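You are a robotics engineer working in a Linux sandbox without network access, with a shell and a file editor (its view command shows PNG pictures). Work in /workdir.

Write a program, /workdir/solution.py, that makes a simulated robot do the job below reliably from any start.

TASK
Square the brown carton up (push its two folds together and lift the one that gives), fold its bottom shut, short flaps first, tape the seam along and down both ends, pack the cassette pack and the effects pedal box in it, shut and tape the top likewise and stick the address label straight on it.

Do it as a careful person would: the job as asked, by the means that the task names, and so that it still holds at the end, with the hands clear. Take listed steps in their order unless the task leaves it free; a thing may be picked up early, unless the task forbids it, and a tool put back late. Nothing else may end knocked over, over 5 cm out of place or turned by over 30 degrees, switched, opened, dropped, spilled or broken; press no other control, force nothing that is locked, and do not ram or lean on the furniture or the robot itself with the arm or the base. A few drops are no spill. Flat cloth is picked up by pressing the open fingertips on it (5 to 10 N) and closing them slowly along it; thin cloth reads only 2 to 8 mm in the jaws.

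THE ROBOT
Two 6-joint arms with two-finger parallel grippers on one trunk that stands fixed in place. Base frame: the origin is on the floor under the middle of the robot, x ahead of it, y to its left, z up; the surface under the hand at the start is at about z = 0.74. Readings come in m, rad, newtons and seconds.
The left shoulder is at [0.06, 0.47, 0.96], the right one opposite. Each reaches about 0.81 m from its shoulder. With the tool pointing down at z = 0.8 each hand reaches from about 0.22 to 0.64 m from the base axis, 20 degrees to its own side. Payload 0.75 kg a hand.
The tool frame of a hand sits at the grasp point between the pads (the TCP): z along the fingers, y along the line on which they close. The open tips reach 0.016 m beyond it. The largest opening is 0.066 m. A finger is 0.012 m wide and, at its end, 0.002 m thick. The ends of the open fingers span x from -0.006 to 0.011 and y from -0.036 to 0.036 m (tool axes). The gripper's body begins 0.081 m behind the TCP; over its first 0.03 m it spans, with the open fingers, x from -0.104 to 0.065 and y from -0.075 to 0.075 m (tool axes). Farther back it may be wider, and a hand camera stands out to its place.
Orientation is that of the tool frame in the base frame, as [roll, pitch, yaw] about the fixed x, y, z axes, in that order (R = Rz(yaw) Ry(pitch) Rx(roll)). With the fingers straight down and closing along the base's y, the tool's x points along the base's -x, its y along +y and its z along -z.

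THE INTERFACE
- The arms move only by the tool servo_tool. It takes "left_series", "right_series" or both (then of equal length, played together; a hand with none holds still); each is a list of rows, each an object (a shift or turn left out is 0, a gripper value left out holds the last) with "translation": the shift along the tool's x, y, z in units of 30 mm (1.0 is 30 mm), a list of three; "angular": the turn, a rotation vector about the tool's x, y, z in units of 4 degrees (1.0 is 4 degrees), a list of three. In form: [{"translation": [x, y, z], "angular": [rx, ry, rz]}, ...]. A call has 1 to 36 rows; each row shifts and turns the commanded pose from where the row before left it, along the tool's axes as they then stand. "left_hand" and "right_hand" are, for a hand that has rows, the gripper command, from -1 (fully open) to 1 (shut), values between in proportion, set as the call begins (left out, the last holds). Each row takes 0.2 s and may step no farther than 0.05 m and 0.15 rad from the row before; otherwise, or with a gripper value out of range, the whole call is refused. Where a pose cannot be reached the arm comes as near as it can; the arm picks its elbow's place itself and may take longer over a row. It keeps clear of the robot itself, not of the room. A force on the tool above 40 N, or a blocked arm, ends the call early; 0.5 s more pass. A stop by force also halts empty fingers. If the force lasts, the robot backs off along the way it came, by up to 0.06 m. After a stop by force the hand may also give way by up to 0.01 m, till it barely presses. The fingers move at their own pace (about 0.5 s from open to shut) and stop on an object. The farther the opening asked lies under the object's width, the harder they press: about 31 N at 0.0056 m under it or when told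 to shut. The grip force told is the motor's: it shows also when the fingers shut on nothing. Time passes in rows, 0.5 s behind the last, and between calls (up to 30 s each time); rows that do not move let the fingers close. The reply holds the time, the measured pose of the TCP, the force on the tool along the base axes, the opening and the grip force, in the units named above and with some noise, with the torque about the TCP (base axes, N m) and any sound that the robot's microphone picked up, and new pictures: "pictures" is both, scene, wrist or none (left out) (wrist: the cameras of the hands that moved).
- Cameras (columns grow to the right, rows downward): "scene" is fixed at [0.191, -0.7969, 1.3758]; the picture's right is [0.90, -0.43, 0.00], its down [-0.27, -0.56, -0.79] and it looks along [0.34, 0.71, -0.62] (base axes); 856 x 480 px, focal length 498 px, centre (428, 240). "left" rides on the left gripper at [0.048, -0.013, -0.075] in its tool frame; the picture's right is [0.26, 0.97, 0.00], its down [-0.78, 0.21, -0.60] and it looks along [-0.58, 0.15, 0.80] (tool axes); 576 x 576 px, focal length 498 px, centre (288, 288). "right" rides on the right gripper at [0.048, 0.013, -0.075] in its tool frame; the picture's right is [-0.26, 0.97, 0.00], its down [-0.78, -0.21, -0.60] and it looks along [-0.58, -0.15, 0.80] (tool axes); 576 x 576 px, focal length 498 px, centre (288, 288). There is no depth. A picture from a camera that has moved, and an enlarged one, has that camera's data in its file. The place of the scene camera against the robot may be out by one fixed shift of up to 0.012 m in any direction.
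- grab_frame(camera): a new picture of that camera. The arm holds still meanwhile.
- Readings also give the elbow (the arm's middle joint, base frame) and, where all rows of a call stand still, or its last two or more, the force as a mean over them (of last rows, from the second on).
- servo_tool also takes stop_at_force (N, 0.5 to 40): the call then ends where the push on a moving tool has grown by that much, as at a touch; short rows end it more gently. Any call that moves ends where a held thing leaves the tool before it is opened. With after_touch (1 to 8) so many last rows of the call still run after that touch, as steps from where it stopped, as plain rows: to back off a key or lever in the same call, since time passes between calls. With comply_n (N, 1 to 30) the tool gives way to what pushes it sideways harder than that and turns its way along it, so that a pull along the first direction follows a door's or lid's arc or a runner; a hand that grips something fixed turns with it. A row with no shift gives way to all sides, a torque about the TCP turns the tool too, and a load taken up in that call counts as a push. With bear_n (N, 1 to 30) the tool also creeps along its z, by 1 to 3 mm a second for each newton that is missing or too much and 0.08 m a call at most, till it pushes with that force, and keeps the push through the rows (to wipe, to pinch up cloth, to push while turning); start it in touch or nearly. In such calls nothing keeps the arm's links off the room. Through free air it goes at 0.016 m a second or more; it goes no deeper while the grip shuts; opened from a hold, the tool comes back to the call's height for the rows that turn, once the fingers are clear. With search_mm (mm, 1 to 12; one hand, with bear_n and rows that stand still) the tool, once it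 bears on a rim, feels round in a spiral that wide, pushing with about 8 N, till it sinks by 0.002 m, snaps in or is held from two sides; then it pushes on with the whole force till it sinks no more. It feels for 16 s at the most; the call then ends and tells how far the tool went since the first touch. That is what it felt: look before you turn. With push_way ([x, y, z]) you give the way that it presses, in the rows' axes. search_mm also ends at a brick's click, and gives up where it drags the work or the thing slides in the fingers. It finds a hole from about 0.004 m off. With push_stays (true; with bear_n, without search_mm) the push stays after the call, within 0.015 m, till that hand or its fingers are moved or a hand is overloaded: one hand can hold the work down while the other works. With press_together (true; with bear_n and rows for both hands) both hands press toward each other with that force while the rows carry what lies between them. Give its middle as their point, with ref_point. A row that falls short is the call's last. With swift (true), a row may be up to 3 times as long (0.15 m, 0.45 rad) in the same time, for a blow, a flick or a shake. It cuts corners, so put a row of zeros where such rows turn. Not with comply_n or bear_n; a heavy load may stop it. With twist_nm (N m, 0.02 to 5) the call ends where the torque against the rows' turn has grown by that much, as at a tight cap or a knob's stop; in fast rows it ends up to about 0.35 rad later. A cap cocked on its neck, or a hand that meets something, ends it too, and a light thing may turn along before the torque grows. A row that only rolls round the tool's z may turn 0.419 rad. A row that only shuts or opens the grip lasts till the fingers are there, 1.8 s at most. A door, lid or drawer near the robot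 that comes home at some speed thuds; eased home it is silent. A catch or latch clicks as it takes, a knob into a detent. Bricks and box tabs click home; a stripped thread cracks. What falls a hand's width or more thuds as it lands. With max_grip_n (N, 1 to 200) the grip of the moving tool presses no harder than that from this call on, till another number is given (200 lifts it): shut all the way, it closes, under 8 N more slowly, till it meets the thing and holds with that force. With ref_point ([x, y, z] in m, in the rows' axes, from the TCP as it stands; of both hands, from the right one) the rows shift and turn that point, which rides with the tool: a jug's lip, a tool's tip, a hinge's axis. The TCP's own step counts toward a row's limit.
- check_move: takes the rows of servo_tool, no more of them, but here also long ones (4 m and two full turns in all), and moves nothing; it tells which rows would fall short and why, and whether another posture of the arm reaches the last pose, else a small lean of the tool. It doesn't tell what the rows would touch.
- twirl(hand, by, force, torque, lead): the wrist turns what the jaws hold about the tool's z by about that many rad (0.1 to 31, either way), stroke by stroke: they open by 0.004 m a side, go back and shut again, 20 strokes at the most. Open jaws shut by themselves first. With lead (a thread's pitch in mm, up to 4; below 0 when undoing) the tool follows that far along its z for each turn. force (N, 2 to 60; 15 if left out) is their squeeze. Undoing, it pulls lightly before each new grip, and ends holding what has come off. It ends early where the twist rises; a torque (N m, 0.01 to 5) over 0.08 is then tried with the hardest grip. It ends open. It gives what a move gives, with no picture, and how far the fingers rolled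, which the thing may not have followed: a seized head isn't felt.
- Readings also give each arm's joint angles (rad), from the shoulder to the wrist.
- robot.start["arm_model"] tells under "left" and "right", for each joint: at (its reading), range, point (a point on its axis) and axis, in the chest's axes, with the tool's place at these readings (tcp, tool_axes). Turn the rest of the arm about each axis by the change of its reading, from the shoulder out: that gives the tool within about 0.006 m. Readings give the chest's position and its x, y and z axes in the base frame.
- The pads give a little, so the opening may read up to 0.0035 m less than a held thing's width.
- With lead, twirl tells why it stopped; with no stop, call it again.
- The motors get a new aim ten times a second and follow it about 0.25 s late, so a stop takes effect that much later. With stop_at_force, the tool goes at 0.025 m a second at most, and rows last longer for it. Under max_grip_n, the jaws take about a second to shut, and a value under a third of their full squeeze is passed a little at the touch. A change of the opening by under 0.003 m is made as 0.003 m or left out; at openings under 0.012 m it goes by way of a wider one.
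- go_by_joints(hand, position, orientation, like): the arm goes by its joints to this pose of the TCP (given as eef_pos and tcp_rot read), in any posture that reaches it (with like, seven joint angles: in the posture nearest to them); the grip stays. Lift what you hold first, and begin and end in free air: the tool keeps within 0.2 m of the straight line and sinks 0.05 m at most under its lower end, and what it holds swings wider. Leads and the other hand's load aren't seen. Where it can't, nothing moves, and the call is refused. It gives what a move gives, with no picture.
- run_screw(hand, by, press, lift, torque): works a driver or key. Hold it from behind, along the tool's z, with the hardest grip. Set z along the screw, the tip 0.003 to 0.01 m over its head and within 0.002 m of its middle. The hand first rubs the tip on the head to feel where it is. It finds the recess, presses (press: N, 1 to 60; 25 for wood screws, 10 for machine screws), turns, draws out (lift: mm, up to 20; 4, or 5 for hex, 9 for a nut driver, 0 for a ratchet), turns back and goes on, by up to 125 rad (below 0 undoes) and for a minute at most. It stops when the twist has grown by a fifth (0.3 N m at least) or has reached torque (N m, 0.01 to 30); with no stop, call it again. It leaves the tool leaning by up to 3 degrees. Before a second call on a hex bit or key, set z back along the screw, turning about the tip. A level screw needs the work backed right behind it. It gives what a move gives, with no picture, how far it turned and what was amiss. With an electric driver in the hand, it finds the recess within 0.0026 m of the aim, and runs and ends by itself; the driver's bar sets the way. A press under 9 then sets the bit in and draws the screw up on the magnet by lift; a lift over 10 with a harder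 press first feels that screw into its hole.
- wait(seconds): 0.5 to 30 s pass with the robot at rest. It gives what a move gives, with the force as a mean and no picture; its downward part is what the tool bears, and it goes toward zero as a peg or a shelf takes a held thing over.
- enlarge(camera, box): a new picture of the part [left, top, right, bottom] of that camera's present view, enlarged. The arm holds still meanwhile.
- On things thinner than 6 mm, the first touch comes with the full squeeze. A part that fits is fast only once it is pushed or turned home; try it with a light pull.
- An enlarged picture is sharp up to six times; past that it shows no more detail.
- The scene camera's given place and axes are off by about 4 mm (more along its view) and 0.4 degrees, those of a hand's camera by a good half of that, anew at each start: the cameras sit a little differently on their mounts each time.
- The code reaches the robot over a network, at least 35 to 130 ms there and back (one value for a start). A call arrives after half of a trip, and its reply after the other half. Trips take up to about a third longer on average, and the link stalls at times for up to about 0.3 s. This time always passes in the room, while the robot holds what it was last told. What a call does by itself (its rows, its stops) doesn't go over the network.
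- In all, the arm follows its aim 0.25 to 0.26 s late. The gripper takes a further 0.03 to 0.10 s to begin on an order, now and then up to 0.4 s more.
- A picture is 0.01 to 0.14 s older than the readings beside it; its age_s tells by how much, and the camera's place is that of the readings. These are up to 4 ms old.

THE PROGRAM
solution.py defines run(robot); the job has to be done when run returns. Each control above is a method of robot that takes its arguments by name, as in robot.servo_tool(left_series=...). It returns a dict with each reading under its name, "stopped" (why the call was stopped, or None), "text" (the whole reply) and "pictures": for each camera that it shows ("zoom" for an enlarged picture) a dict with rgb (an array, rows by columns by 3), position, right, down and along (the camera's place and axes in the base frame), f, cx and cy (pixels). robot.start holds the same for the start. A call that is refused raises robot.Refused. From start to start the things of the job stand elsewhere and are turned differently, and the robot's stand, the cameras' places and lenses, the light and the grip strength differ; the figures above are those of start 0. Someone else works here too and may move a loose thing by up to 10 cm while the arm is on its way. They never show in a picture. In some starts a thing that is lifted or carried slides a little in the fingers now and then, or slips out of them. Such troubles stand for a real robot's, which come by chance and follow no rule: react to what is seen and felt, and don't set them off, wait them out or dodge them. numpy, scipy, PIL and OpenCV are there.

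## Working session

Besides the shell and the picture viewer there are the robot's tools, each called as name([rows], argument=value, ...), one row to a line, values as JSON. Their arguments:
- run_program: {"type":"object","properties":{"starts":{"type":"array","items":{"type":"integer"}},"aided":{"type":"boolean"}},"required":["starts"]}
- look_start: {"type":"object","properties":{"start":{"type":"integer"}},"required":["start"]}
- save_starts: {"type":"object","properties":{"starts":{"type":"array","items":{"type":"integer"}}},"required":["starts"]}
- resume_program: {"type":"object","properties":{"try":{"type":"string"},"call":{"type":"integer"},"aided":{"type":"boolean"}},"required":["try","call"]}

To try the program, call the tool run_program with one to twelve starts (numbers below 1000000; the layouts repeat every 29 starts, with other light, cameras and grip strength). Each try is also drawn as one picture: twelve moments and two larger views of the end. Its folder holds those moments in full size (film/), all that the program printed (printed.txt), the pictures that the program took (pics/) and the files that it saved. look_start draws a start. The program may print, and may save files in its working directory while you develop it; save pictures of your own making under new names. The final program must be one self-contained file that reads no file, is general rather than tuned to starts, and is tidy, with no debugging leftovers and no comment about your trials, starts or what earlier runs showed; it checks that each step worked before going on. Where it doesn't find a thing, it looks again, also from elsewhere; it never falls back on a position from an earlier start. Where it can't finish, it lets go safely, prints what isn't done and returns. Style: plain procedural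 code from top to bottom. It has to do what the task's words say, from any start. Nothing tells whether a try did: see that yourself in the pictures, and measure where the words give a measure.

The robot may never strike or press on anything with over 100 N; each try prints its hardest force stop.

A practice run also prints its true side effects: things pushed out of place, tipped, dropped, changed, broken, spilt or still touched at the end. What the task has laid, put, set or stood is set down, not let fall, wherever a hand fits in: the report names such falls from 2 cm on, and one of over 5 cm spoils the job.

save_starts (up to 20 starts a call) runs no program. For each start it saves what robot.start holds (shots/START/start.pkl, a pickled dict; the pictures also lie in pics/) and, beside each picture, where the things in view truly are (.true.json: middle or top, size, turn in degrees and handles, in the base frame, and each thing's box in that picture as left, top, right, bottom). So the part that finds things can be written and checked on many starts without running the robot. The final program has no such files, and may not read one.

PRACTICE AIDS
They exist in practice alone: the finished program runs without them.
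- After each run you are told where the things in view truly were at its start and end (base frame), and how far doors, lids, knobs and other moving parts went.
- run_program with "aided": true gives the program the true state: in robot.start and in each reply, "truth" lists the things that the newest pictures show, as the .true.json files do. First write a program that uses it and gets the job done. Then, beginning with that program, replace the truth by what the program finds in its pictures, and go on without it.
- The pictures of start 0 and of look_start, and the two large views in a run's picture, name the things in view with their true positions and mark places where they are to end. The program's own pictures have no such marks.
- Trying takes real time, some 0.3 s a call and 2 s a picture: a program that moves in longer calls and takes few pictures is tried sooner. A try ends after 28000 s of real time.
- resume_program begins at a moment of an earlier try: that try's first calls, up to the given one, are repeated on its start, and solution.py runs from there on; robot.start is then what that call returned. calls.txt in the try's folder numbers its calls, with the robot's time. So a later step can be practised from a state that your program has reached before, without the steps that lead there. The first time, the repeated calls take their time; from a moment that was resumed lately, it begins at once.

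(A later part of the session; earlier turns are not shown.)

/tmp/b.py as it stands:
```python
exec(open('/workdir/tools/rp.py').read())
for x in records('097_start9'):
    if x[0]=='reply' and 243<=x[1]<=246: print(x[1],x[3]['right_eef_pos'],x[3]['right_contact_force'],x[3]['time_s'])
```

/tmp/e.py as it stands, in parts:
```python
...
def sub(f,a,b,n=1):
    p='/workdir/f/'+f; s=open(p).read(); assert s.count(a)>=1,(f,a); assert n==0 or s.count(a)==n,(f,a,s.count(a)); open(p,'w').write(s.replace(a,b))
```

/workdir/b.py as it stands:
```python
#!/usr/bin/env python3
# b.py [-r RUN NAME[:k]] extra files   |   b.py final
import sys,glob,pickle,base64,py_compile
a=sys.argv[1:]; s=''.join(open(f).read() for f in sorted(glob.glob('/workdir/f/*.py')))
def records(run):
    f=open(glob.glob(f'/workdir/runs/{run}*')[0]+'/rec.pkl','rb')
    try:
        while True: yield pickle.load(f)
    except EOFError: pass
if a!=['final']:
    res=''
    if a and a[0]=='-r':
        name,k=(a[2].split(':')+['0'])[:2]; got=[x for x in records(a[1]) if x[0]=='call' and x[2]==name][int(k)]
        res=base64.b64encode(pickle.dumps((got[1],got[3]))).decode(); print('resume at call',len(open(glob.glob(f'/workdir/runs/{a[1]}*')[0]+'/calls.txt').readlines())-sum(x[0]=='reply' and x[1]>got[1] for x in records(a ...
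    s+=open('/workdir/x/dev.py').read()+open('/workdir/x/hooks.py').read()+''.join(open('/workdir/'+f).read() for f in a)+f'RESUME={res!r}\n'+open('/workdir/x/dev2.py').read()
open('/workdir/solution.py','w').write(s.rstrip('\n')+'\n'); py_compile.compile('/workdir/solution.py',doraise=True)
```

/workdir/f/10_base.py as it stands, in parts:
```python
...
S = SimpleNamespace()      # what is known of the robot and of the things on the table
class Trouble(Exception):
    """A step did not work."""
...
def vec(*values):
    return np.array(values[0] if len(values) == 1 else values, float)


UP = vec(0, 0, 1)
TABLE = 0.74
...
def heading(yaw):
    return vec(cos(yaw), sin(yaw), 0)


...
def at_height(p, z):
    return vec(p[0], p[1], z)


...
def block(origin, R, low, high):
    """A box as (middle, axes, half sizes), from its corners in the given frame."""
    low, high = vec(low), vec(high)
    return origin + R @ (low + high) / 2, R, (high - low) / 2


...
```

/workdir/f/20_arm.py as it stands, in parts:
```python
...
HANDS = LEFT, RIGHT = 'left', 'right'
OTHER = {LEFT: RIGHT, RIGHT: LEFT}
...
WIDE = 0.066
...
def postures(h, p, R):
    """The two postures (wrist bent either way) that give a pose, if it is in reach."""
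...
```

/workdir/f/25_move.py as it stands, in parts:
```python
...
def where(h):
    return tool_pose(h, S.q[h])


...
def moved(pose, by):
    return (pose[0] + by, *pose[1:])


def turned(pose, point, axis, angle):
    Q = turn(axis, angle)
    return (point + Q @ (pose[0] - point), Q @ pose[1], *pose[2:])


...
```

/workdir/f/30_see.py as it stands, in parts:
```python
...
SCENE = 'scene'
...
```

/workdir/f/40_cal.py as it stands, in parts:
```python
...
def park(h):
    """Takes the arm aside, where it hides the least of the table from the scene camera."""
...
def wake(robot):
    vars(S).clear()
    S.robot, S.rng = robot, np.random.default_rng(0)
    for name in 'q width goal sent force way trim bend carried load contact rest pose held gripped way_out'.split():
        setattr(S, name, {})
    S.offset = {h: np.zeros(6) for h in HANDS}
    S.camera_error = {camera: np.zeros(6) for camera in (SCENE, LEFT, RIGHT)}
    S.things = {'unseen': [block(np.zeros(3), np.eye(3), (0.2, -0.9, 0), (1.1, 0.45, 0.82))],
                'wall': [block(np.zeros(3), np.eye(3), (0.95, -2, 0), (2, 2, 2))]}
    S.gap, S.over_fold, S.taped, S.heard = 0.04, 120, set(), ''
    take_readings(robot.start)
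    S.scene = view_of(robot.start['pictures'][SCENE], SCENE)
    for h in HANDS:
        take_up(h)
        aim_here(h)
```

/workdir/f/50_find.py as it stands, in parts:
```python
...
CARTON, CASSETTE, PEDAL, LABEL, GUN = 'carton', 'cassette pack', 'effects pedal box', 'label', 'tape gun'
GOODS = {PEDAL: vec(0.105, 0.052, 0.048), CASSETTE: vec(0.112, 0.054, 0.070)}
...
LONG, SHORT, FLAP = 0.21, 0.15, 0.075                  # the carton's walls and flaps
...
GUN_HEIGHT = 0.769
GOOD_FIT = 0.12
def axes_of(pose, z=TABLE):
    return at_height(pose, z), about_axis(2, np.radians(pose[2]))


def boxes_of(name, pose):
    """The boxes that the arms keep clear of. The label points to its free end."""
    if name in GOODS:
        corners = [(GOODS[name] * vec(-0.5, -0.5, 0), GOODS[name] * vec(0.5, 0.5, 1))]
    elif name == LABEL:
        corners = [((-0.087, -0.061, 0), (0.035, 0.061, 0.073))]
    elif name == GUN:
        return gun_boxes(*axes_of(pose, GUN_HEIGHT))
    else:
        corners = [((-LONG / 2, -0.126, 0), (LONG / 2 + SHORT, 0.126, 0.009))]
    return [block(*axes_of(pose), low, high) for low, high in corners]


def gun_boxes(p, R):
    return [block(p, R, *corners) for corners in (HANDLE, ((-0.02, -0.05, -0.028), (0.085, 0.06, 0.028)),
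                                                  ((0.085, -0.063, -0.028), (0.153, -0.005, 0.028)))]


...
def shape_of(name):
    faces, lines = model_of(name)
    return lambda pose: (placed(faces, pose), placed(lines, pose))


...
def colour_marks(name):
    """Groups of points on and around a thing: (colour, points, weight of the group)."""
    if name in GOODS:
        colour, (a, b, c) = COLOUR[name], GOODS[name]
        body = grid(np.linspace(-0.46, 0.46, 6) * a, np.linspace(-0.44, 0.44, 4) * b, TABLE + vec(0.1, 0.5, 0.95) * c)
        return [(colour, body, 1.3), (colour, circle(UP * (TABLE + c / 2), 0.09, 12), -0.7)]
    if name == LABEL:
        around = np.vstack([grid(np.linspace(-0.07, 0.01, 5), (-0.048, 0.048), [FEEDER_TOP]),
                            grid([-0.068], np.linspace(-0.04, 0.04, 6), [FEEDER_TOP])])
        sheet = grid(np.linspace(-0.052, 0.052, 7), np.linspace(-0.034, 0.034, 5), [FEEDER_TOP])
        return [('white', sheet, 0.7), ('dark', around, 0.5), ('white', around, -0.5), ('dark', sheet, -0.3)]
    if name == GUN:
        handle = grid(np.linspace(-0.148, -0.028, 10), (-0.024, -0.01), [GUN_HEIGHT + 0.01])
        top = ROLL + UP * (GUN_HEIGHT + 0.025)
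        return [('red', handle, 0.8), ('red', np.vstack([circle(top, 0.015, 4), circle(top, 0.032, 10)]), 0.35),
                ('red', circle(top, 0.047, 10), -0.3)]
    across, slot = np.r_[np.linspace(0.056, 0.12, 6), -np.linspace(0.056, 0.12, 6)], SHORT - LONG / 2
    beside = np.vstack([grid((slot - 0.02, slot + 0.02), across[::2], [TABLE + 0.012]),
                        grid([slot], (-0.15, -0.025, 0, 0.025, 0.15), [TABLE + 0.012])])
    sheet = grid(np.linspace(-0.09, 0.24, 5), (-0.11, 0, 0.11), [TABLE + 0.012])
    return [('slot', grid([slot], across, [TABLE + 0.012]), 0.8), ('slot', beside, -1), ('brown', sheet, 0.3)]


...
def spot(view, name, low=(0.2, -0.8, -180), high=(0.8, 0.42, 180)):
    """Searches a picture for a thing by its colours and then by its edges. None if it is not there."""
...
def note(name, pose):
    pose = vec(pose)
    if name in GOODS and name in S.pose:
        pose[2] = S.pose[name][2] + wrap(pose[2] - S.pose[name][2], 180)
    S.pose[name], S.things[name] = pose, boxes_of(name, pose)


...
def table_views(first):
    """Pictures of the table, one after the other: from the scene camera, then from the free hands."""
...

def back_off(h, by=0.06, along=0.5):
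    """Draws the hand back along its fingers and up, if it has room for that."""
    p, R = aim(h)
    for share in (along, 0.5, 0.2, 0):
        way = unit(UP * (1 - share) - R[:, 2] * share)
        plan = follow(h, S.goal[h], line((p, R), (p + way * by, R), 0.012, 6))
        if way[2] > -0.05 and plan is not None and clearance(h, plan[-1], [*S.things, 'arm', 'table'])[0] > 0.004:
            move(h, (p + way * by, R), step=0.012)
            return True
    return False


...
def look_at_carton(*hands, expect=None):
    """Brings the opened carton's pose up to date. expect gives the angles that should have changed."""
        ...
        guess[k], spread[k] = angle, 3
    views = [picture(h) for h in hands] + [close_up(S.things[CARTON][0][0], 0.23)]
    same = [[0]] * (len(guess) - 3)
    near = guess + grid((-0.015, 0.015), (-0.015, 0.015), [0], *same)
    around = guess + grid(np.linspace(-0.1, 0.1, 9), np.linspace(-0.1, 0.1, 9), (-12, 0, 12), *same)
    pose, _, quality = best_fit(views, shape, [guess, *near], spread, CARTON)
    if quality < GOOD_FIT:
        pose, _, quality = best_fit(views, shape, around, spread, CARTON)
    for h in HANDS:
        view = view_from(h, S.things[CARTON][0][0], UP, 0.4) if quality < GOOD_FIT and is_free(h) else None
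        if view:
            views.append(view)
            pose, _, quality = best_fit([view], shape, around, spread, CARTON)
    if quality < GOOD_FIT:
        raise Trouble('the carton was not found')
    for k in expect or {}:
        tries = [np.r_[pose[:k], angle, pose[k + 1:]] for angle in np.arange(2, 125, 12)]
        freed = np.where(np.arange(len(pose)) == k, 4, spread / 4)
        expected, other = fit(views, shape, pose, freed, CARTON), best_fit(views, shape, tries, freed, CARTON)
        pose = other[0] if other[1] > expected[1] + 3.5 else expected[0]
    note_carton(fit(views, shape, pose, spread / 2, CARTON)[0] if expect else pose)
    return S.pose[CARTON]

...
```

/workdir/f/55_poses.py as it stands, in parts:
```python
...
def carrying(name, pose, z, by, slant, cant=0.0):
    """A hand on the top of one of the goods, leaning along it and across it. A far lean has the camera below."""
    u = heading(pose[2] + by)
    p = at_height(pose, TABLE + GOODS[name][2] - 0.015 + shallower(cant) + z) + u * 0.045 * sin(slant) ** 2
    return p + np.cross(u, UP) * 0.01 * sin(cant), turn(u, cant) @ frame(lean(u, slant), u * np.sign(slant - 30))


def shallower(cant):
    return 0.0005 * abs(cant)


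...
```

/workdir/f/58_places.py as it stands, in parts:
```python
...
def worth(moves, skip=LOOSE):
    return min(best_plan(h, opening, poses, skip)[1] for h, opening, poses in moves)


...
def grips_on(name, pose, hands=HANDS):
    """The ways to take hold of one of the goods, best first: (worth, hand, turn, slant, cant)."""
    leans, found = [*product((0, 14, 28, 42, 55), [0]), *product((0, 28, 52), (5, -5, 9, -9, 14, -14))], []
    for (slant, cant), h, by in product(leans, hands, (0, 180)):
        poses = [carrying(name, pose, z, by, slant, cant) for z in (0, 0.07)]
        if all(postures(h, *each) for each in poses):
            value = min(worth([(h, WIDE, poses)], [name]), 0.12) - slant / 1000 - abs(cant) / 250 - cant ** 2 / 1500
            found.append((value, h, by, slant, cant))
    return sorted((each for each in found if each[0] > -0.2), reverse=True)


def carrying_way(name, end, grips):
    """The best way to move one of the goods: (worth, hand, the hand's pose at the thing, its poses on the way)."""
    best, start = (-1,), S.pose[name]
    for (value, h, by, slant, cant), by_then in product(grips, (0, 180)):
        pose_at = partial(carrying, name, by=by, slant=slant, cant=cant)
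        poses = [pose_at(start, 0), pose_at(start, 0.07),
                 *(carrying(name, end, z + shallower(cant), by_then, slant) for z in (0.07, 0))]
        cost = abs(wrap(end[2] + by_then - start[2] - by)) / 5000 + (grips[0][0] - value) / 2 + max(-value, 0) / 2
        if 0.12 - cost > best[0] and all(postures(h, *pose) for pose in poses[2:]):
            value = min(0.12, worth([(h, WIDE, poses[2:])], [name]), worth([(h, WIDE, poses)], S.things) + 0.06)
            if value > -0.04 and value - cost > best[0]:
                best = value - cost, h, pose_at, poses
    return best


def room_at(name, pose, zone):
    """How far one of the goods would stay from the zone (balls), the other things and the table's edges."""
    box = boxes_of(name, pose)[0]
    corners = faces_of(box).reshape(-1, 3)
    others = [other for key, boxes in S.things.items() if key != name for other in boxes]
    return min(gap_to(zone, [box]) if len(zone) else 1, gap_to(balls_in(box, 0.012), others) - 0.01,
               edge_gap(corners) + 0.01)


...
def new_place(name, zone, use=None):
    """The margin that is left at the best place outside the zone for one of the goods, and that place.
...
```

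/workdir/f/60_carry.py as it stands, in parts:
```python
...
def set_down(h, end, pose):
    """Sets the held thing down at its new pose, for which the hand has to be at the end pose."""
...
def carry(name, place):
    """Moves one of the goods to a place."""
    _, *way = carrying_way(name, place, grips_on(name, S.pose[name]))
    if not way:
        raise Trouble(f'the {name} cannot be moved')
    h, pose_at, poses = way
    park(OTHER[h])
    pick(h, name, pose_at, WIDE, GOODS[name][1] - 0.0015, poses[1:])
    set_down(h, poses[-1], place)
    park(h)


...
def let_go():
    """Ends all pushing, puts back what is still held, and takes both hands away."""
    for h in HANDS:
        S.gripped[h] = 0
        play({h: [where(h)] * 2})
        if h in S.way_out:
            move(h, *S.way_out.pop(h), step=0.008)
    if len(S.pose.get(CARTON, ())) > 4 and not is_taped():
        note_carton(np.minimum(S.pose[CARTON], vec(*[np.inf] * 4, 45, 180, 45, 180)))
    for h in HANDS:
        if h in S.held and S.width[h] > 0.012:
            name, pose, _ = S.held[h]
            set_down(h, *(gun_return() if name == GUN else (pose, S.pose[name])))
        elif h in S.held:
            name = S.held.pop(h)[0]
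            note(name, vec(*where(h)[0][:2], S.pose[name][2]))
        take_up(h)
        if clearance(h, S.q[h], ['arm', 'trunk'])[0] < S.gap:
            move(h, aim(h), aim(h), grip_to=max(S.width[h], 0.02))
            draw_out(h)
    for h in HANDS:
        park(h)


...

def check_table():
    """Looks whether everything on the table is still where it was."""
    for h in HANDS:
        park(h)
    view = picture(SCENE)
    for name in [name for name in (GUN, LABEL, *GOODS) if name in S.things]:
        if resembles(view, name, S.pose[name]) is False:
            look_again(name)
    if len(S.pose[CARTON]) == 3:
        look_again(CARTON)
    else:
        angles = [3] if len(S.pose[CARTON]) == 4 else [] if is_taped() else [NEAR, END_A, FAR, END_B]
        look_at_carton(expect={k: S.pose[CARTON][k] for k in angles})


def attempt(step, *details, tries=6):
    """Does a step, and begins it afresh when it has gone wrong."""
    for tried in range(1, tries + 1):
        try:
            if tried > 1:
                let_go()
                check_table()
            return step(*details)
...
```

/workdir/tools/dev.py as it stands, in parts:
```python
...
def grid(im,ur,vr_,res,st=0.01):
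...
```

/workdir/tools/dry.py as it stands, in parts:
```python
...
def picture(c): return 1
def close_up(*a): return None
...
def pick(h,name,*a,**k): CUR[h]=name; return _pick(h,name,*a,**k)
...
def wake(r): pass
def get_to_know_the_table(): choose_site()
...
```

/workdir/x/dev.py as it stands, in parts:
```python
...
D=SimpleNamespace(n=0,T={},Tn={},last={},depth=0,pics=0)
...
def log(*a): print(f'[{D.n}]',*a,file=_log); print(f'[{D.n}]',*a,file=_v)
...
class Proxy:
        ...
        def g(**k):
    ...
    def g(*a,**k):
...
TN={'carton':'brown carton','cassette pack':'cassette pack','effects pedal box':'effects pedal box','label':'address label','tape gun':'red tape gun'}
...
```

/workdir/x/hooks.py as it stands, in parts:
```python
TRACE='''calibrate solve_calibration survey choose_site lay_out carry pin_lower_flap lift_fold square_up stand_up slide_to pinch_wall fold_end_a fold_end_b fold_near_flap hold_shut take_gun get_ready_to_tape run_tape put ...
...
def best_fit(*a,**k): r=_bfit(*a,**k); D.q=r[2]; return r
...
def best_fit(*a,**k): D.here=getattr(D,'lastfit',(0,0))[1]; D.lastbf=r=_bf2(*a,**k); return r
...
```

```bash
cd /workdir; cat > /tmp/ed.py <<'EOF'
exec(open('/workdir/tools/e.py').read())
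sub('50_find.py','''def boxes_of(name, pose):
    """The boxes that the arms keep clear of. The label points to its free end."""
    if name in GOODS:
        corners = [(GOODS[name] * vec(-0.5, -0.5, 0), GOODS[name] * vec(0.5, 0.5, 1))]
    elif name == LABEL:
        corners = [((-0.087, -0.061, 0), (0.035, 0.061, 0.073))]
    elif name == GUN:
        return gun_boxes(*axes_of(pose, GUN_HEIGHT))
    else:
        corners = [((-LONG / 2, -0.126, 0), (LONG / 2 + SHORT, 0.126, 0.009))]
    return [block(*axes_of(pose), low, high) for low, high in corners]
''','''def size_of(name):
    return GOODS[name][::-1] if S.on_end[name] else GOODS[name]


def box_at(pose, size):
    return block(*axes_of(pose), size * vec(-0.5, -0.5, 0), size * vec(0.5, 0.5, 1))


def boxes_of(name, pose):
    """The boxes that the arms keep clear of. The label points to its free end."""
    if name in GOODS:
        return [box_at(pose, size_of(name))]
    if name == GUN:
        return gun_boxes(*axes_of(pose, GUN_HEIGHT))
    if name == LABEL:
        return [block(*axes_of(pose), (-0.087, -0.061, 0), (0.035, 0.061, 0.073))]
    return [block(*axes_of(pose), (-LONG / 2, -0.126, 0), (LONG / 2 + SHORT, 0.126, 0.009))]
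''')
sub('50_find.py',"COLOUR[name], GOODS[name]\n","COLOUR[name], size_of(name)\n")
sub('50_find.py','''def back_off(h, by=0.06''','''def find_fallen(name):
    """Finds one of the goods after a fall, which may have left it standing on its end."""
    for view in table_views(picture(SCENE)):
        found = []
        for S.on_end[name] in (False, True):
            pose = spot(view, name)
            if pose is not None:
                near = close_up(at_height(pose, TABLE + 0.04), 0.16) if view.camera == SCENE else view
                guesses = pose + grid([0], [0], np.arange(0, 180, 22.5))
                found.append((*best_fit([near], shape_of(name), guesses, (0.008, 0.008, 6), name), S.on_end[name]))
        pose, _, quality, S.on_end[name] = max(found, key=lambda each: each[1], default=(None, 0, 0, False))
        if quality > 1.5 * GOOD_FIT:
            return note(name, pose)
    raise Trouble(f'the {name} was not found')


def back_off(h, by=0.06''')
sub('55_poses.py','''def shallower(cant):''','''def taking(name, pose, z, by, slant, cant):
    """The same grip where the thing is now. If it stands on its end, the grip is tipped up with it."""
    hand, (length, _, height) = carrying(name, pose, z, by, slant, cant), GOODS[name]
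    if S.on_end[name]:
        hand = turned(hand, at_height(pose, TABLE + height / 2 + z), heading(pose[2] + by - 90), 90)
        return moved(hand, UP * (length - height) / 2)
    return hand


def shallower(cant):''')
sub('58_places.py','''        poses = [carrying(name, pose, z, by, slant, cant) for z in (0, 0.07)]
        if all(postures(h, *each) for each in poses):''','''        poses = [taking(name, pose, z, by, slant, cant) for z in (0, 0.07)]
        if poses[0][1][2, 2] < -0.4 and all(postures(h, *each) for each in poses):''')
sub('58_places.py',"partial(carrying, name, by=by","partial(taking, name, by=by")
sub('58_places.py',"    box = boxes_of(name, pose)[0]\n    corners","    box = box_at(pose, GOODS[name])\n    corners")
sub('60_carry.py','''    set_down(h, poses[-1], place)
''','''    S.on_end[name] = False
    set_down(h, poses[-1], place)
''')
sub('60_carry.py','''            note(name, vec(*where(h)[0][:2], S.pose[name][2]))
''','''            note(name, vec(*where(h)[0][:2], S.pose[name][2]))
            S.fallen |= {name} & set(GOODS)
''')
sub('60_carry.py','''    for h in HANDS:
        park(h)
    view = picture(SCENE)
    for name in [name for name in (GUN, LABEL, *GOODS) if name in S.things]:
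''','''    for h in HANDS:
        park(h)
    for name in S.fallen:
        find_fallen(name)
    view = picture(SCENE)
    for name in [name for name in (GUN, LABEL, *GOODS) if name in S.things]:
''')
sub('60_carry.py','''        look_at_carton(expect={k: S.pose[CARTON][k] for k in angles})
''','''        look_at_carton(expect={k: S.pose[CARTON][k] for k in angles})


def lay_down_fallen():
    """Lays down again what a fall has left standing on its end."""
    for name in list(S.fallen):
        if S.on_end[name]:
            carry(name, new_place(name, ())[1])
        S.fallen.remove(name)
''')
sub('60_carry.py','''                check_table()
''','''                check_table()
                lay_down_fallen()
''')
sub('40_cal.py','''S.taped, S.heard = 0.04, 120, set(), \'\'
''','''S.taped, S.heard = 0.04, 120, set(), \'\'
    S.fallen, S.on_end = set(), dict.fromkeys(GOODS, False)
''')
EOF
python3 /tmp/ed.py; cat tools/e.py; cat x/dev.py; cat x/dev2.py; cat tools/upics.py; ls runs/128_start100/pics | tail -40
```

```text
import re
def sub(f,a,b,n=1):
    p='/workdir/f/'+f; s=open(p).read(); assert s.count(a)>=1,(f,a); assert n==0 or s.count(a)==n,(f,a,s.count(a)); open(p,'w').write(s.replace(a,b))
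# ======== development wrapper
import pickle,base64,traceback,time,sys
np.set_printoptions(precision=3,suppress=True,linewidth=220)
D=SimpleNamespace(n=0,T={},Tn={},last={},depth=0,pics=0)
_log=open('log.txt','w',buffering=1); _v=open('verbose.txt','w',buffering=1)
def log(*a): print(f'[{D.n}]',*a,file=_log); print(f'[{D.n}]',*a,file=_v)
def vlog(*a): print(f'[{D.n}]',*a,file=_v)
def state():
    d={k:v for k,v in vars(S).items() if k not in ('robot',)}
    if 'reply' in d: d['reply']={k:v for k,v in d['reply'].items() if k not in ('pictures','truth','arm_model')}
    if 'scene' in d: d['scene']=SimpleNamespace(**{**vars(d['scene']),'rgb':None})
    return d
def restore(d,robot):
    vars(S).clear(); vars(S).update(d); S.robot=robot; S.scene.rgb=np.zeros((480,856,3),np.uint8)
    vars(S).setdefault("gripped",{h:0 for h in HANDS}); S.taped=set(vars(S).get("taped",[])); vars(S).setdefault("way_out",{}); vars(S).setdefault("heard","")
class Proxy:
    def __init__(s,robot): s.rb=robot; s.start=robot.start; s.Refused=robot.Refused; s.f=open('rec.pkl','wb'); s.note(robot.start)
    def note(s,r):
        if r.get('truth'):
            D.last={t['name']:t for t in r['truth']}; D.T.update(D.last); D.Tn.update({k:D.n for k in D.last})
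    def __getattr__(s,name):
        f=getattr(s.rb,name)
        def g(**k):
            D.n+=1
            try: r=f(**k)
            except s.Refused as e: vlog('  refused',name,e); raise
            s.note(r)
            rr={a:b for a,b in r.items() if a!='pictures'}; rr['pictures']={a:{**b,'rgb':cv2.imencode('.png',b['rgb'],[cv2.IMWRITE_PNG_COMPRESSION,1])[1]} for a,b in (r.get('pictures') or {}).items()}
            pickle.dump(('reply',D.n,name,rr),s.f); s.f.flush()
            ex=[l for l in r['text'].split('\n') if l.startswith('heard') or 'out of reach' in l]
            if ex or r.get('stopped'): (vlog if (not r.get('stopped') and all(set(x[6:].replace(',',' ').split())<={'rip'} for x in ex)) else log)('  !!',name,(r.get('stopped') or '')[:70],*[x[:130] for x in ex])
            return r
        return g
def _snap(name):
    f=globals()[name]
    def g(*a,**k):
        try: pickle.dump(('call',D.n,name,pickle.dumps((a,k,state(),D.T))),S.robot.f)
        except Exception as e: pickle.dump(('call',D.n,name,pickle.dumps(((),{},state(),D.T))),S.robot.f)
        S.robot.f.flush(); quiet=name in QUIET
        (vlog if quiet else log)(' '*D.depth+'>',name,*[x for x in a if isinstance(x,(str,int,float))]); D.depth+=1
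        try: r=f(*a,**k)
        except Trouble as e:
            if not getattr(e,'seen',0): e.seen=1; log(' '*D.depth+'TROUBLE',e,[x.name+':'+str(x.lineno) for x in traceback.extract_tb(e.__traceback__) if x.name!='g'])
            raise
        finally: D.depth-=1
        if name in AFTER: r=AFTER[name](r,*a,**k)
        return r
    globals()[name]=g
_play=play
def play(paths,*a,**k):
    try: return _play(paths,*a,**k)
    finally:
        fr=[x for x in traceback.extract_stack()[:-1] if x.name not in ('move','grip','press','shift','g')][-1]
        for h in paths: vlog('   ',fr.name,fr.lineno,h[0],where(h)[0],'lag',(lag(h)*1000).round(1),'F',S.force[h].round(0),vec(S.reply[h+'_contact_force']).round(0),'w',round(S.width[h]*1000,1))
QUIET=set(); AFTER={}; TRACE=[]
TN={'carton':'brown carton','cassette pack':'cassette pack','effects pedal box':'effects pedal box','label':'address label','tape gun':'red tape gun'}
def tpose(name):
    t=D.T.get(TN[name]); return None if t is None else vec(*t['centre'][:2],t['yaw']-(90 if name==LABEL else 0))
def tc():
    t=D.last.get('brown carton'); s=f"{t['centre']} yaw {t['yaw']} tilt {t['tilt']}" if t else '-'
    return s+' '+' '.join(''.join(w[0] for w in n.split()[2:4])+'='+str(round(x['now'])) for n,x in sorted(D.last.items()) if 'now' in x)
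def snap(c,r=0.22,tag=''): v=close_up(c,r); log('   T',tag,tc()); return v
for _n in TRACE:
    if _n in globals(): _snap(_n)
_run=globals().get('dev_run') or run
def run(robot):
    t=time.process_time(); p=Proxy(robot)
    if RESUME:
        D.n,blob=pickle.loads(base64.b64decode(RESUME)); D.args,_,d,D.T=pickle.loads(blob); restore(d,p)
    try: _run(p)
    except Trouble as e: log("GAVE UP",e)
    except Exception: log(traceback.format_exc()[-700:])
    try: pickle.dump(('call',D.n,'END',pickle.dumps(((),{},state(),D.T))),p.f); p.f.flush()
    except Exception: pass
    log('END cpu',round(time.process_time()-t))
# upics.py RUN from to [cols] [width]: pictures of an unaided run
import sys,glob,cv2,numpy as np,os
run,a,b=sys.argv[1],int(sys.argv[2]),int(sys.argv[3]); cols=int(sys.argv[4]) if len(sys.argv)>4 else 4; w=int(sys.argv[5]) if len(sys.argv)>5 else 400
fs=[f for f in glob.glob(f'/workdir/runs/{run}*/pics/*.png') if a<=int(os.path.basename(f).split('_')[0])<=b]
fs.sort(key=lambda f:int(os.path.basename(f).split('_')[0])); ims=[]
for f in fs:
    i=cv2.imread(f); i=cv2.resize(i,(w,int(i.shape[0]*w/i.shape[1])),interpolation=cv2.INTER_AREA); cv2.putText(i,os.path.basename(f)[:-4],(4,16),0,0.55,(0,255,255),2); ims.append(i)
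rows=[]
for k in range(0,len(ims),cols):
    r=ims[k:k+cols]; H=max(i.shape[0] for i in r); rows.append(np.hstack([np.pad(i,((0,H-i.shape[0]),(0,0),(0,0))) for i in r]+[np.zeros((H,w*(cols-len(r)),3),np.uint8)]))
cv2.imwrite('/workdir/view/a.png',np.vstack(rows))
183_scene.json
183_scene.png
184_zoom.json
184_zoom.png
189_left.json
189_left.png
190_zoom.json
190_zoom.png
197_scene.json
197_scene.png
198_zoom.json
198_zoom.png
203_right.json
203_right.png
204_zoom.json
204_zoom.png
209_scene.json
209_scene.png
210_zoom.json
210_zoom.png
211_zoom.json
211_zoom.png
217_right.json
217_right.png
218_zoom.json
218_zoom.png
220_scene.json
220_scene.png
224_scene.json
224_scene.png
242_scene.json
242_scene.png
243_zoom.json
243_zoom.png
244_zoom.json
244_zoom.png
248_right.json
248_right.png
249_zoom.json
249_zoom.png
```

```bash
cd /workdir; for r in 120_start40 126_start48; do echo == $r; grep -n -B7 -A8 "slipped" runs/$r/log.txt | cut -c1-170; done; python3 tools/upics.py 128_start100 160 211 4 400
```

```text
== 120_start40
21-[137]       see carton [  0.489  -0.13  -94.529] err [ 0.6 -1.8  0.5] q0.30
22-[137]  > square_up
23-[137]   > lay_out
24-[137]       place eff None 27 [  0.493   0.151 -50.467]
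25-[137]    > carry effects pedal box
26-[142]       see effects  [   0.37     0.11  -106.083] err [ 1.  -2.  -0.1] q0.46
27-[151]   !! servo_tool stopped in row 7 (left hand): the held thing left the tool; the comman
28:[151]      TROUBLE something slipped out of the left hand ['set_down:1931', 'haul:1915', 'move:413', 'play:2624', 'play:396', 'was_stopped:360', 'check_grips:352']
29-[151]  > let_go
30-[157]  > check_table
31-[159]       see carton [  0.489  -0.13  -94.503] err [ 0.7 -1.8  0.5] q0.30
32-[159]  > square_up
33-[159]   > lay_out
34-[159]       place eff None 30 [0.414 0.144 8.176]
35-[159]    > carry effects pedal box
36-[164]       see effects  [  0.38    0.116 -99.876] err [ 1.3 -1.3  0.1] q0.37
== 126_start48
116-[530]   > get_ready_to_tape
117-[530]    > hold_shut
118-[535]       carton [ 0.452 -0.177] [130.  -2.  90.  90.  90.  90.] q0.19 err [3. 5.] 0 z0.866 tilt90 lw88 f90 l90 b90 r100
119-[540]       carton [ 0.45  -0.177] [130.  -2.  90.  90.  90.  90.] q0.17 err [1. 5.] -0 z0.866 tilt90 lw88 f90 l90 b90 r100
120-[540]    > take_gun
121-[545]       see tape gun [  0.622  -0.523 -15.644] err [5.6 3.9 0.4] q0.34
122-[551]   !! servo_tool stopped in row 6 (right hand): the held thing left the tool; the comma
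123:[551]     TROUBLE something slipped out of the right hand ['take_gun:2340', 'move:413', 'play:2656', 'play:396', 'was_stopped:360', 'check_grips:352']
124-[551]   > let_go
125-[558]   > check_table
126-[560]       see tape gun [  0.62   -0.521 -14.156] err [5.9 4.7 0.8] q0.33
127-[561]       carton [ 0.468 -0.165] [130.  -2.  90.  90.  90.  90.] q0.17 err [18. 17.] 0 z0.866 tilt90 lw88 f90 l90 b90 rNone
128-[561]   > get_ready_to_tape
129-[561]    > hold_shut
130-[566]       carton [ 0.452 -0.177] [130.  -2.  90.  90.  90.  90.] q0.18 err [2. 4.] 0 z0.866 tilt90 lw88 f90 l90 b90 r100
131-[566]     TROUBLE the carton is not where it was ['hold_shut:2290', 'reach_for:1892']
--
135-[572]   > get_ready_to_tape
136-[572]    > hold_shut
137-[577]       carton [ 0.452 -0.177] [130.  -2.  90.  90.  90.  90.] q0.19 err [3. 4.] 0 z0.866 tilt90 lw88 f90 l90 b90 r100
138-[583]       carton [ 0.451 -0.177] [130.  -2.  90.  90.  90.  90.] q0.17 err [2. 5.] -0 z0.866 tilt90 lw88 f90 l90 b90 r100
139-[583]    > take_gun
140-[588]       see tape gun [  0.62   -0.521 -14.448] err [6.4 4.8 0.6] q0.34
141-[595]   !! servo_tool stopped in row 9 (right hand): the held thing left the tool; the comma
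142:[595]     TROUBLE something slipped out of the right hand ['take_gun:2340', 'move:413', 'play:2656', 'play:396', 'was_stopped:360', 'check_grips:352']
143-[595] GAVE 
144-[595] > let_go
145-[602] END cpu 99
```

View /workdir/view/a.png

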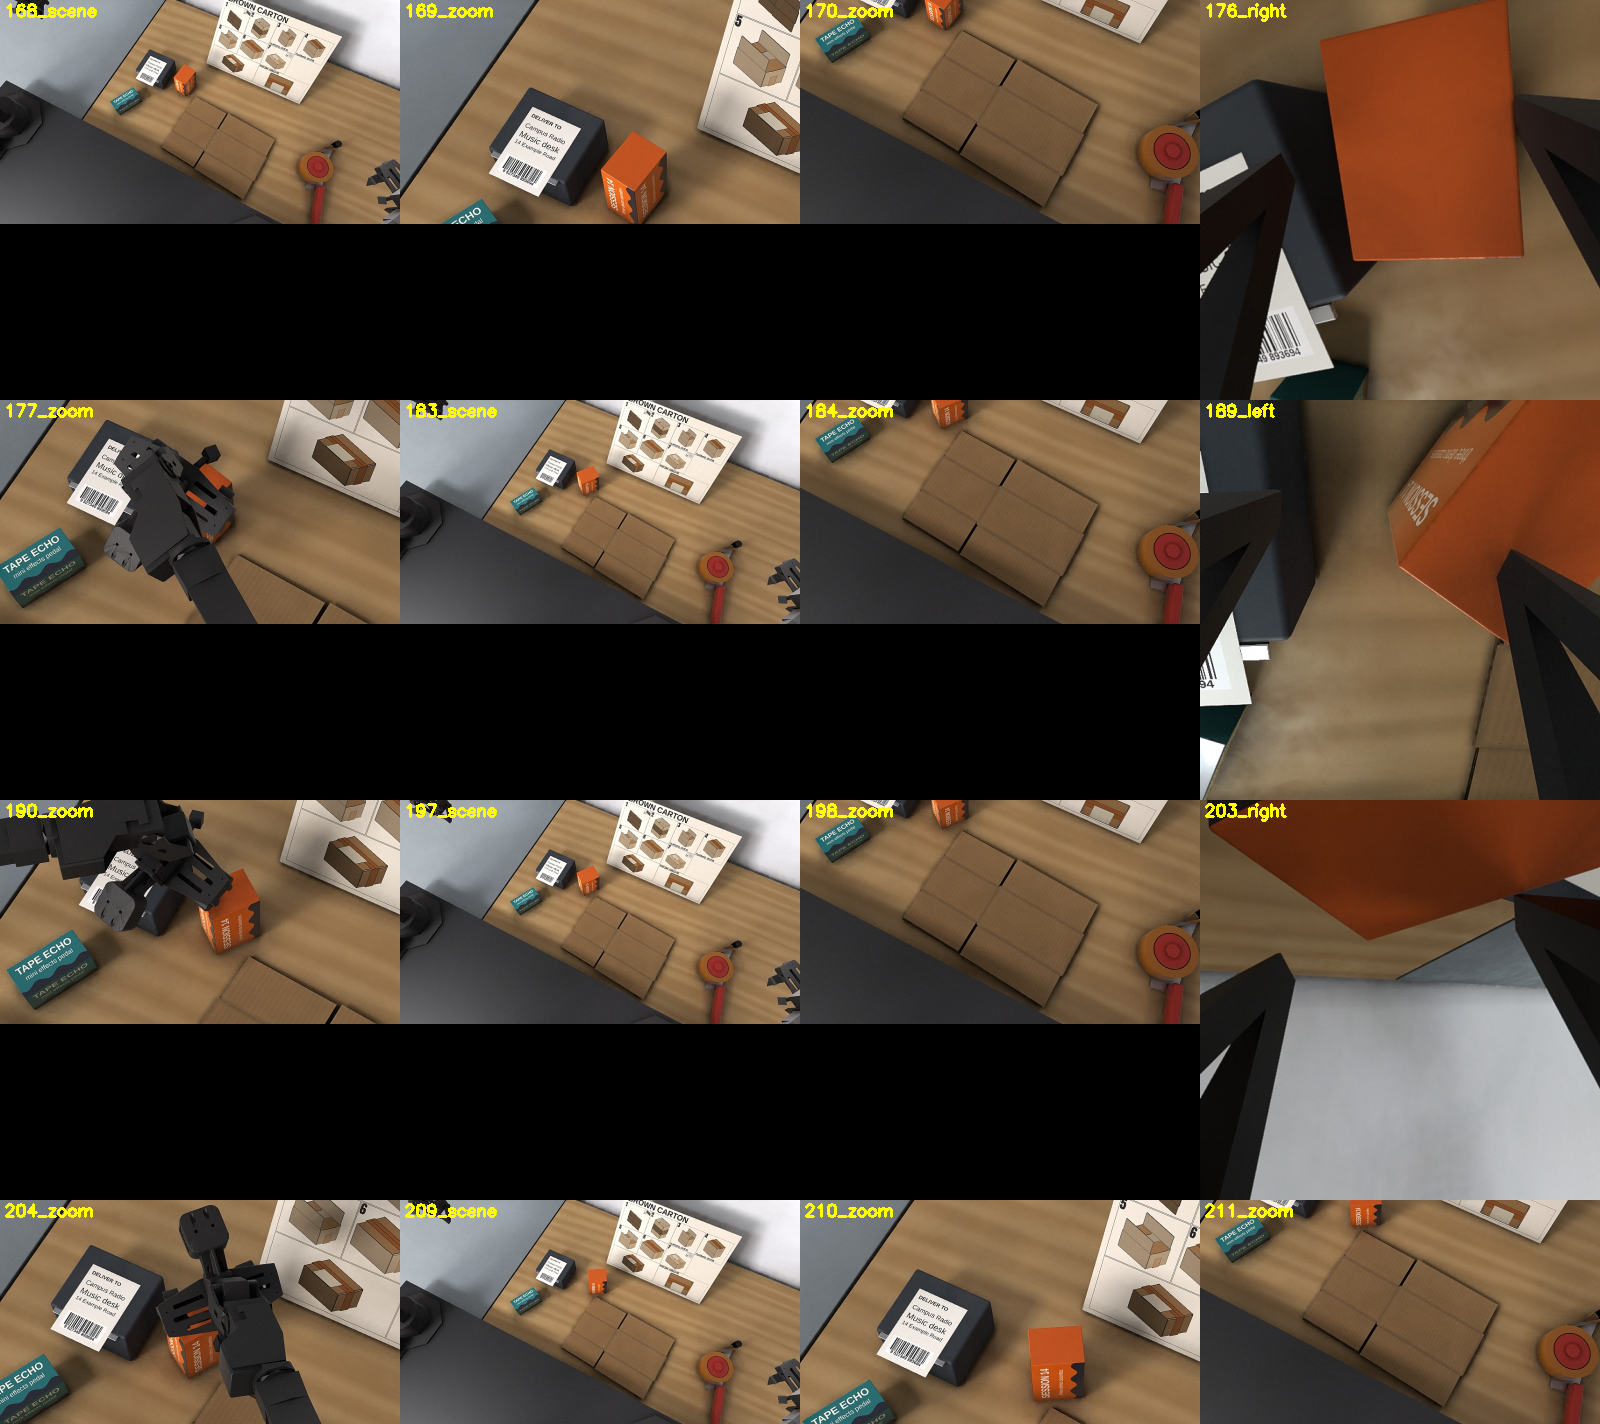

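```bash
cd /workdir; cat > x/up.py <<'EOF'
TRACE+=['find_fallen','lay_down_fallen']
def _ff(r,name): t=D.T[TN[name]]; log('      fallen',name,S.on_end[name],S.pose[name],'truth',t['centre'],t['yaw'],t['tilt']); return r
AFTER.update(find_fallen=_ff)
def upend(name):
    start=S.pose[name]; best=None; rng=np.random.default_rng(int(abs(start[0])*1e5))
    grips=[g for g in grips_on(name,start) if g[3]>=28 and g[4]==0]
    for _ in range(400):
        if not grips: break
        v,h,by,slant,cant=grips[rng.integers(len(grips))]
        end=start+rng.uniform(-1,1,3)*vec(0.06,0.06,180)
        if room_at(name,end,())<0.015: continue
        S.on_end[name]=True; ends=[taking(name,end,z,0,slant,0) for z in (0.07,0)]; S.on_end[name]=False
        pose_at=partial(carrying,name,by=by,slant=slant,cant=0)
        poses=[pose_at(start,0),pose_at(start,0.07),*ends]
        if v>0 and worth([(h,WIDE,poses[2:])],[name])>0.03 and worth([(h,WIDE,poses)],S.things)>0: best=h,pose_at,poses,end; break
    if not best: return log('cannot upend',name)
    h,pose_at,poses,end=best
    park(OTHER[h]); pick(h,name,pose_at,WIDE,GOODS[name][1]-0.0015,poses[1:])
    S.on_end[name]=True; set_down(h,poses[-1],end); park(h)
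    S.on_end[name]=False; note(name,S.pose[name]+vec(0.02,-0.02,30))
def dev_run(robot):
    wake(robot); get_to_know_the_table()
    for name in GOODS:
        upend(name); S.fallen.add(name)
        for k in range(3):
            try: let_go(); check_table(); lay_down_fallen(); break
            except Trouble as e: log('again',e)
        picture(SCENE); t=D.T[TN[name]]; log('RESULT',name,S.pose[name],t['centre'],t['yaw'],t['tilt'])
EOF
sed -i 's/vars(S).setdefault("heard","")/vars(S).setdefault("heard",""); vars(S).setdefault("fallen",set()); vars(S).setdefault("on_end",dict.fromkeys(GOODS,False))/' x/dev.py
./b.py x/up.py; cat tools/sweep.sh; sed -n 1,60p tools/dry.py
```

```text
#!/bin/bash
# sweep.sh SEED [layouts]
s=$1; shift; L=${@:-$(seq 0 28)}; export OMP_NUM_THREADS=1 OPENBLAS_NUM_THREADS=1
echo $L | tr ' ' '\n' | xargs -P2 -n1 python3 /workdir/tools/dry.py -m $s 2>&1 | sort -n
# kinematic dry run: dry.py [-m SEED] layouts
exec(open('/workdir/tools/top.py').read())
import traceback
REC={}; OUT=[]; CUR={'skip':()}; LOG=[]
def caller():
    fr=[x for x in traceback.extract_stack() if x.name not in ('move','grip','press','shift','g','play','caller','record','hop','travel','approach','roll','settle','reach_for','<lambda>','swing','park','dab')]
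    return fr[-1].name if fr[-1].name not in ('pick','haul','set_down','draw_out','view_from') else fr[-2].name+'/'+fr[-1].name
def record(h,Q):
    c,r=arm_balls(h,Q,S.width[h]); who=caller()
    def put(kind,v):
        if v<REC.get(kind,(9,))[0]: REC[kind]=(v,who+':'+h[0])
    put('trunk',min((box_distance(c,b)-r).min() for b in TRUNK))
    own=[x.name for x in traceback.extract_stack()]
    for name,boxes in S.things.items():
        if name==CARTON and not ({'carry','take_gun','put_gun_back','take_label'}&set(own) or ('pack' in own and len(S.carried[h])==0 and 'pick' in own)): continue
        if name==CUR.get(h) or (name==LABEL and 'take_label' in own): continue
        put(name[:3],min((box_distance(c,b)-r).min() for b in boxes))
    o,ro=arm_balls(OTHER[h],S.q[OTHER[h]][None],S.width[OTHER[h]])
    put('arm',(norm(c[:,:,None]-o[0])-r[:,None]-ro).min()); put('slack',slack(h,Q)/10); put('far',0.606-norm(links(h,Q)[3]-SHOULDER[h]).max())
    if len(Q)>1: put('jump',(0.7-np.abs(np.diff(Q,axis=0)).max())/10)
def play(paths,grips=None,tries=6,**options):
    pl={h:follow(h,S.goal[h],p) for h,p in paths.items()}
    if any(p is None for p in pl.values()): raise Trouble('a pose cannot be reached')
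    for h,w in (grips or {}).items(): S.width[h]=w
    for h in paths: record(h,np.vstack([S.q[h],pl[h]])); S.q[h]=S.goal[h]=pl[h][-1]; S.force[h]=(*paths[h][-1],NO_FORCE)[2]
    S.heard+='snap'
def hop(h,q,splits=4): record(h,np.linspace(S.q[h],q,40)); S.q[h]=S.goal[h]=q; S.force[h]=NO_FORCE
def pause(s): pass
def close_on(h,what,width,tol): S.width[h]=width
def look_again(name,*h):
    if name in TRUE: note(name,TRUE.pop(name))
def look_at_carton(*h,expect=None):
    p=S.pose[CARTON].copy()
    for k,a in (expect or {}).items(): p[k]=np.ravel(a)[0]
    note_carton(p); return S.pose[CARTON]
def opening_angle(e,v): note_carton(vec(*S.pose[CARTON][:3],e)); return e
def has_shifted(*a): return False
def picture(c): return 1
def close_up(*a): return None
def resembles(*a): return None
def see_gun():
    o,a=drooping_gun(); Q=turn(vec(0,1,0),13+PSI[0]); origin,axes=S.gun=Q@o,Q@a; take_up(RIGHT, np.vstack([balls_in(box, 0.02) for box in gun_boxes(origin, axes)]), WEIGHT[GUN], origin)
def tape_shares(): return [1,1,1]
def is_packed(n): return True
def is_on_feeder(): return False
def label_on_carton(): return 0,0,0
def lag(h): return np.zeros(3)
_pick,_sd,_rf=pick,set_down,reach_for
def pick(h,name,*a,**k): CUR[h]=name; return _pick(h,name,*a,**k)
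def set_down(h,*a): n=S.held[h][0]; r=_sd(h,*a); CUR[h]=None; LOG.append(f'{n[:3]}{h[0]}'); return r
def print(*a):
    e=sys.exc_info()[1]; OUT.append(' '.join(map(str,a))[:90].replace('Trying again, since ','')+(str([x.name+':'+str(x.lineno) for x in traceback.extract_tb(e.__traceback__) if x.name not in ('attempt','run','move','play')][-3:]) if e else ''))
def setup(n,seed=0):
    start_state(n); l=LAYOUTS[n]; S.near_edge,S.left_edge=l['edges']; S.gap=0.02; S.over_fold=120; S.rng=np.random.default_rng(seed); S.robot=Replay([],0)
    rng=np.random.default_rng(seed*100+n)
    for k in TN: note(k,lpose(n,k)+(rng.normal(0,1,3)*vec(0.002,0.002,1) if seed else 0))
    PSI[0]=rng.uniform(-15,4) if seed else 0
    if seed>=10:
        name=[CARTON,PEDAL,CASSETTE,GUN][rng.integers(4)]; p0=S.pose[name]
        for _ in range(200):
```

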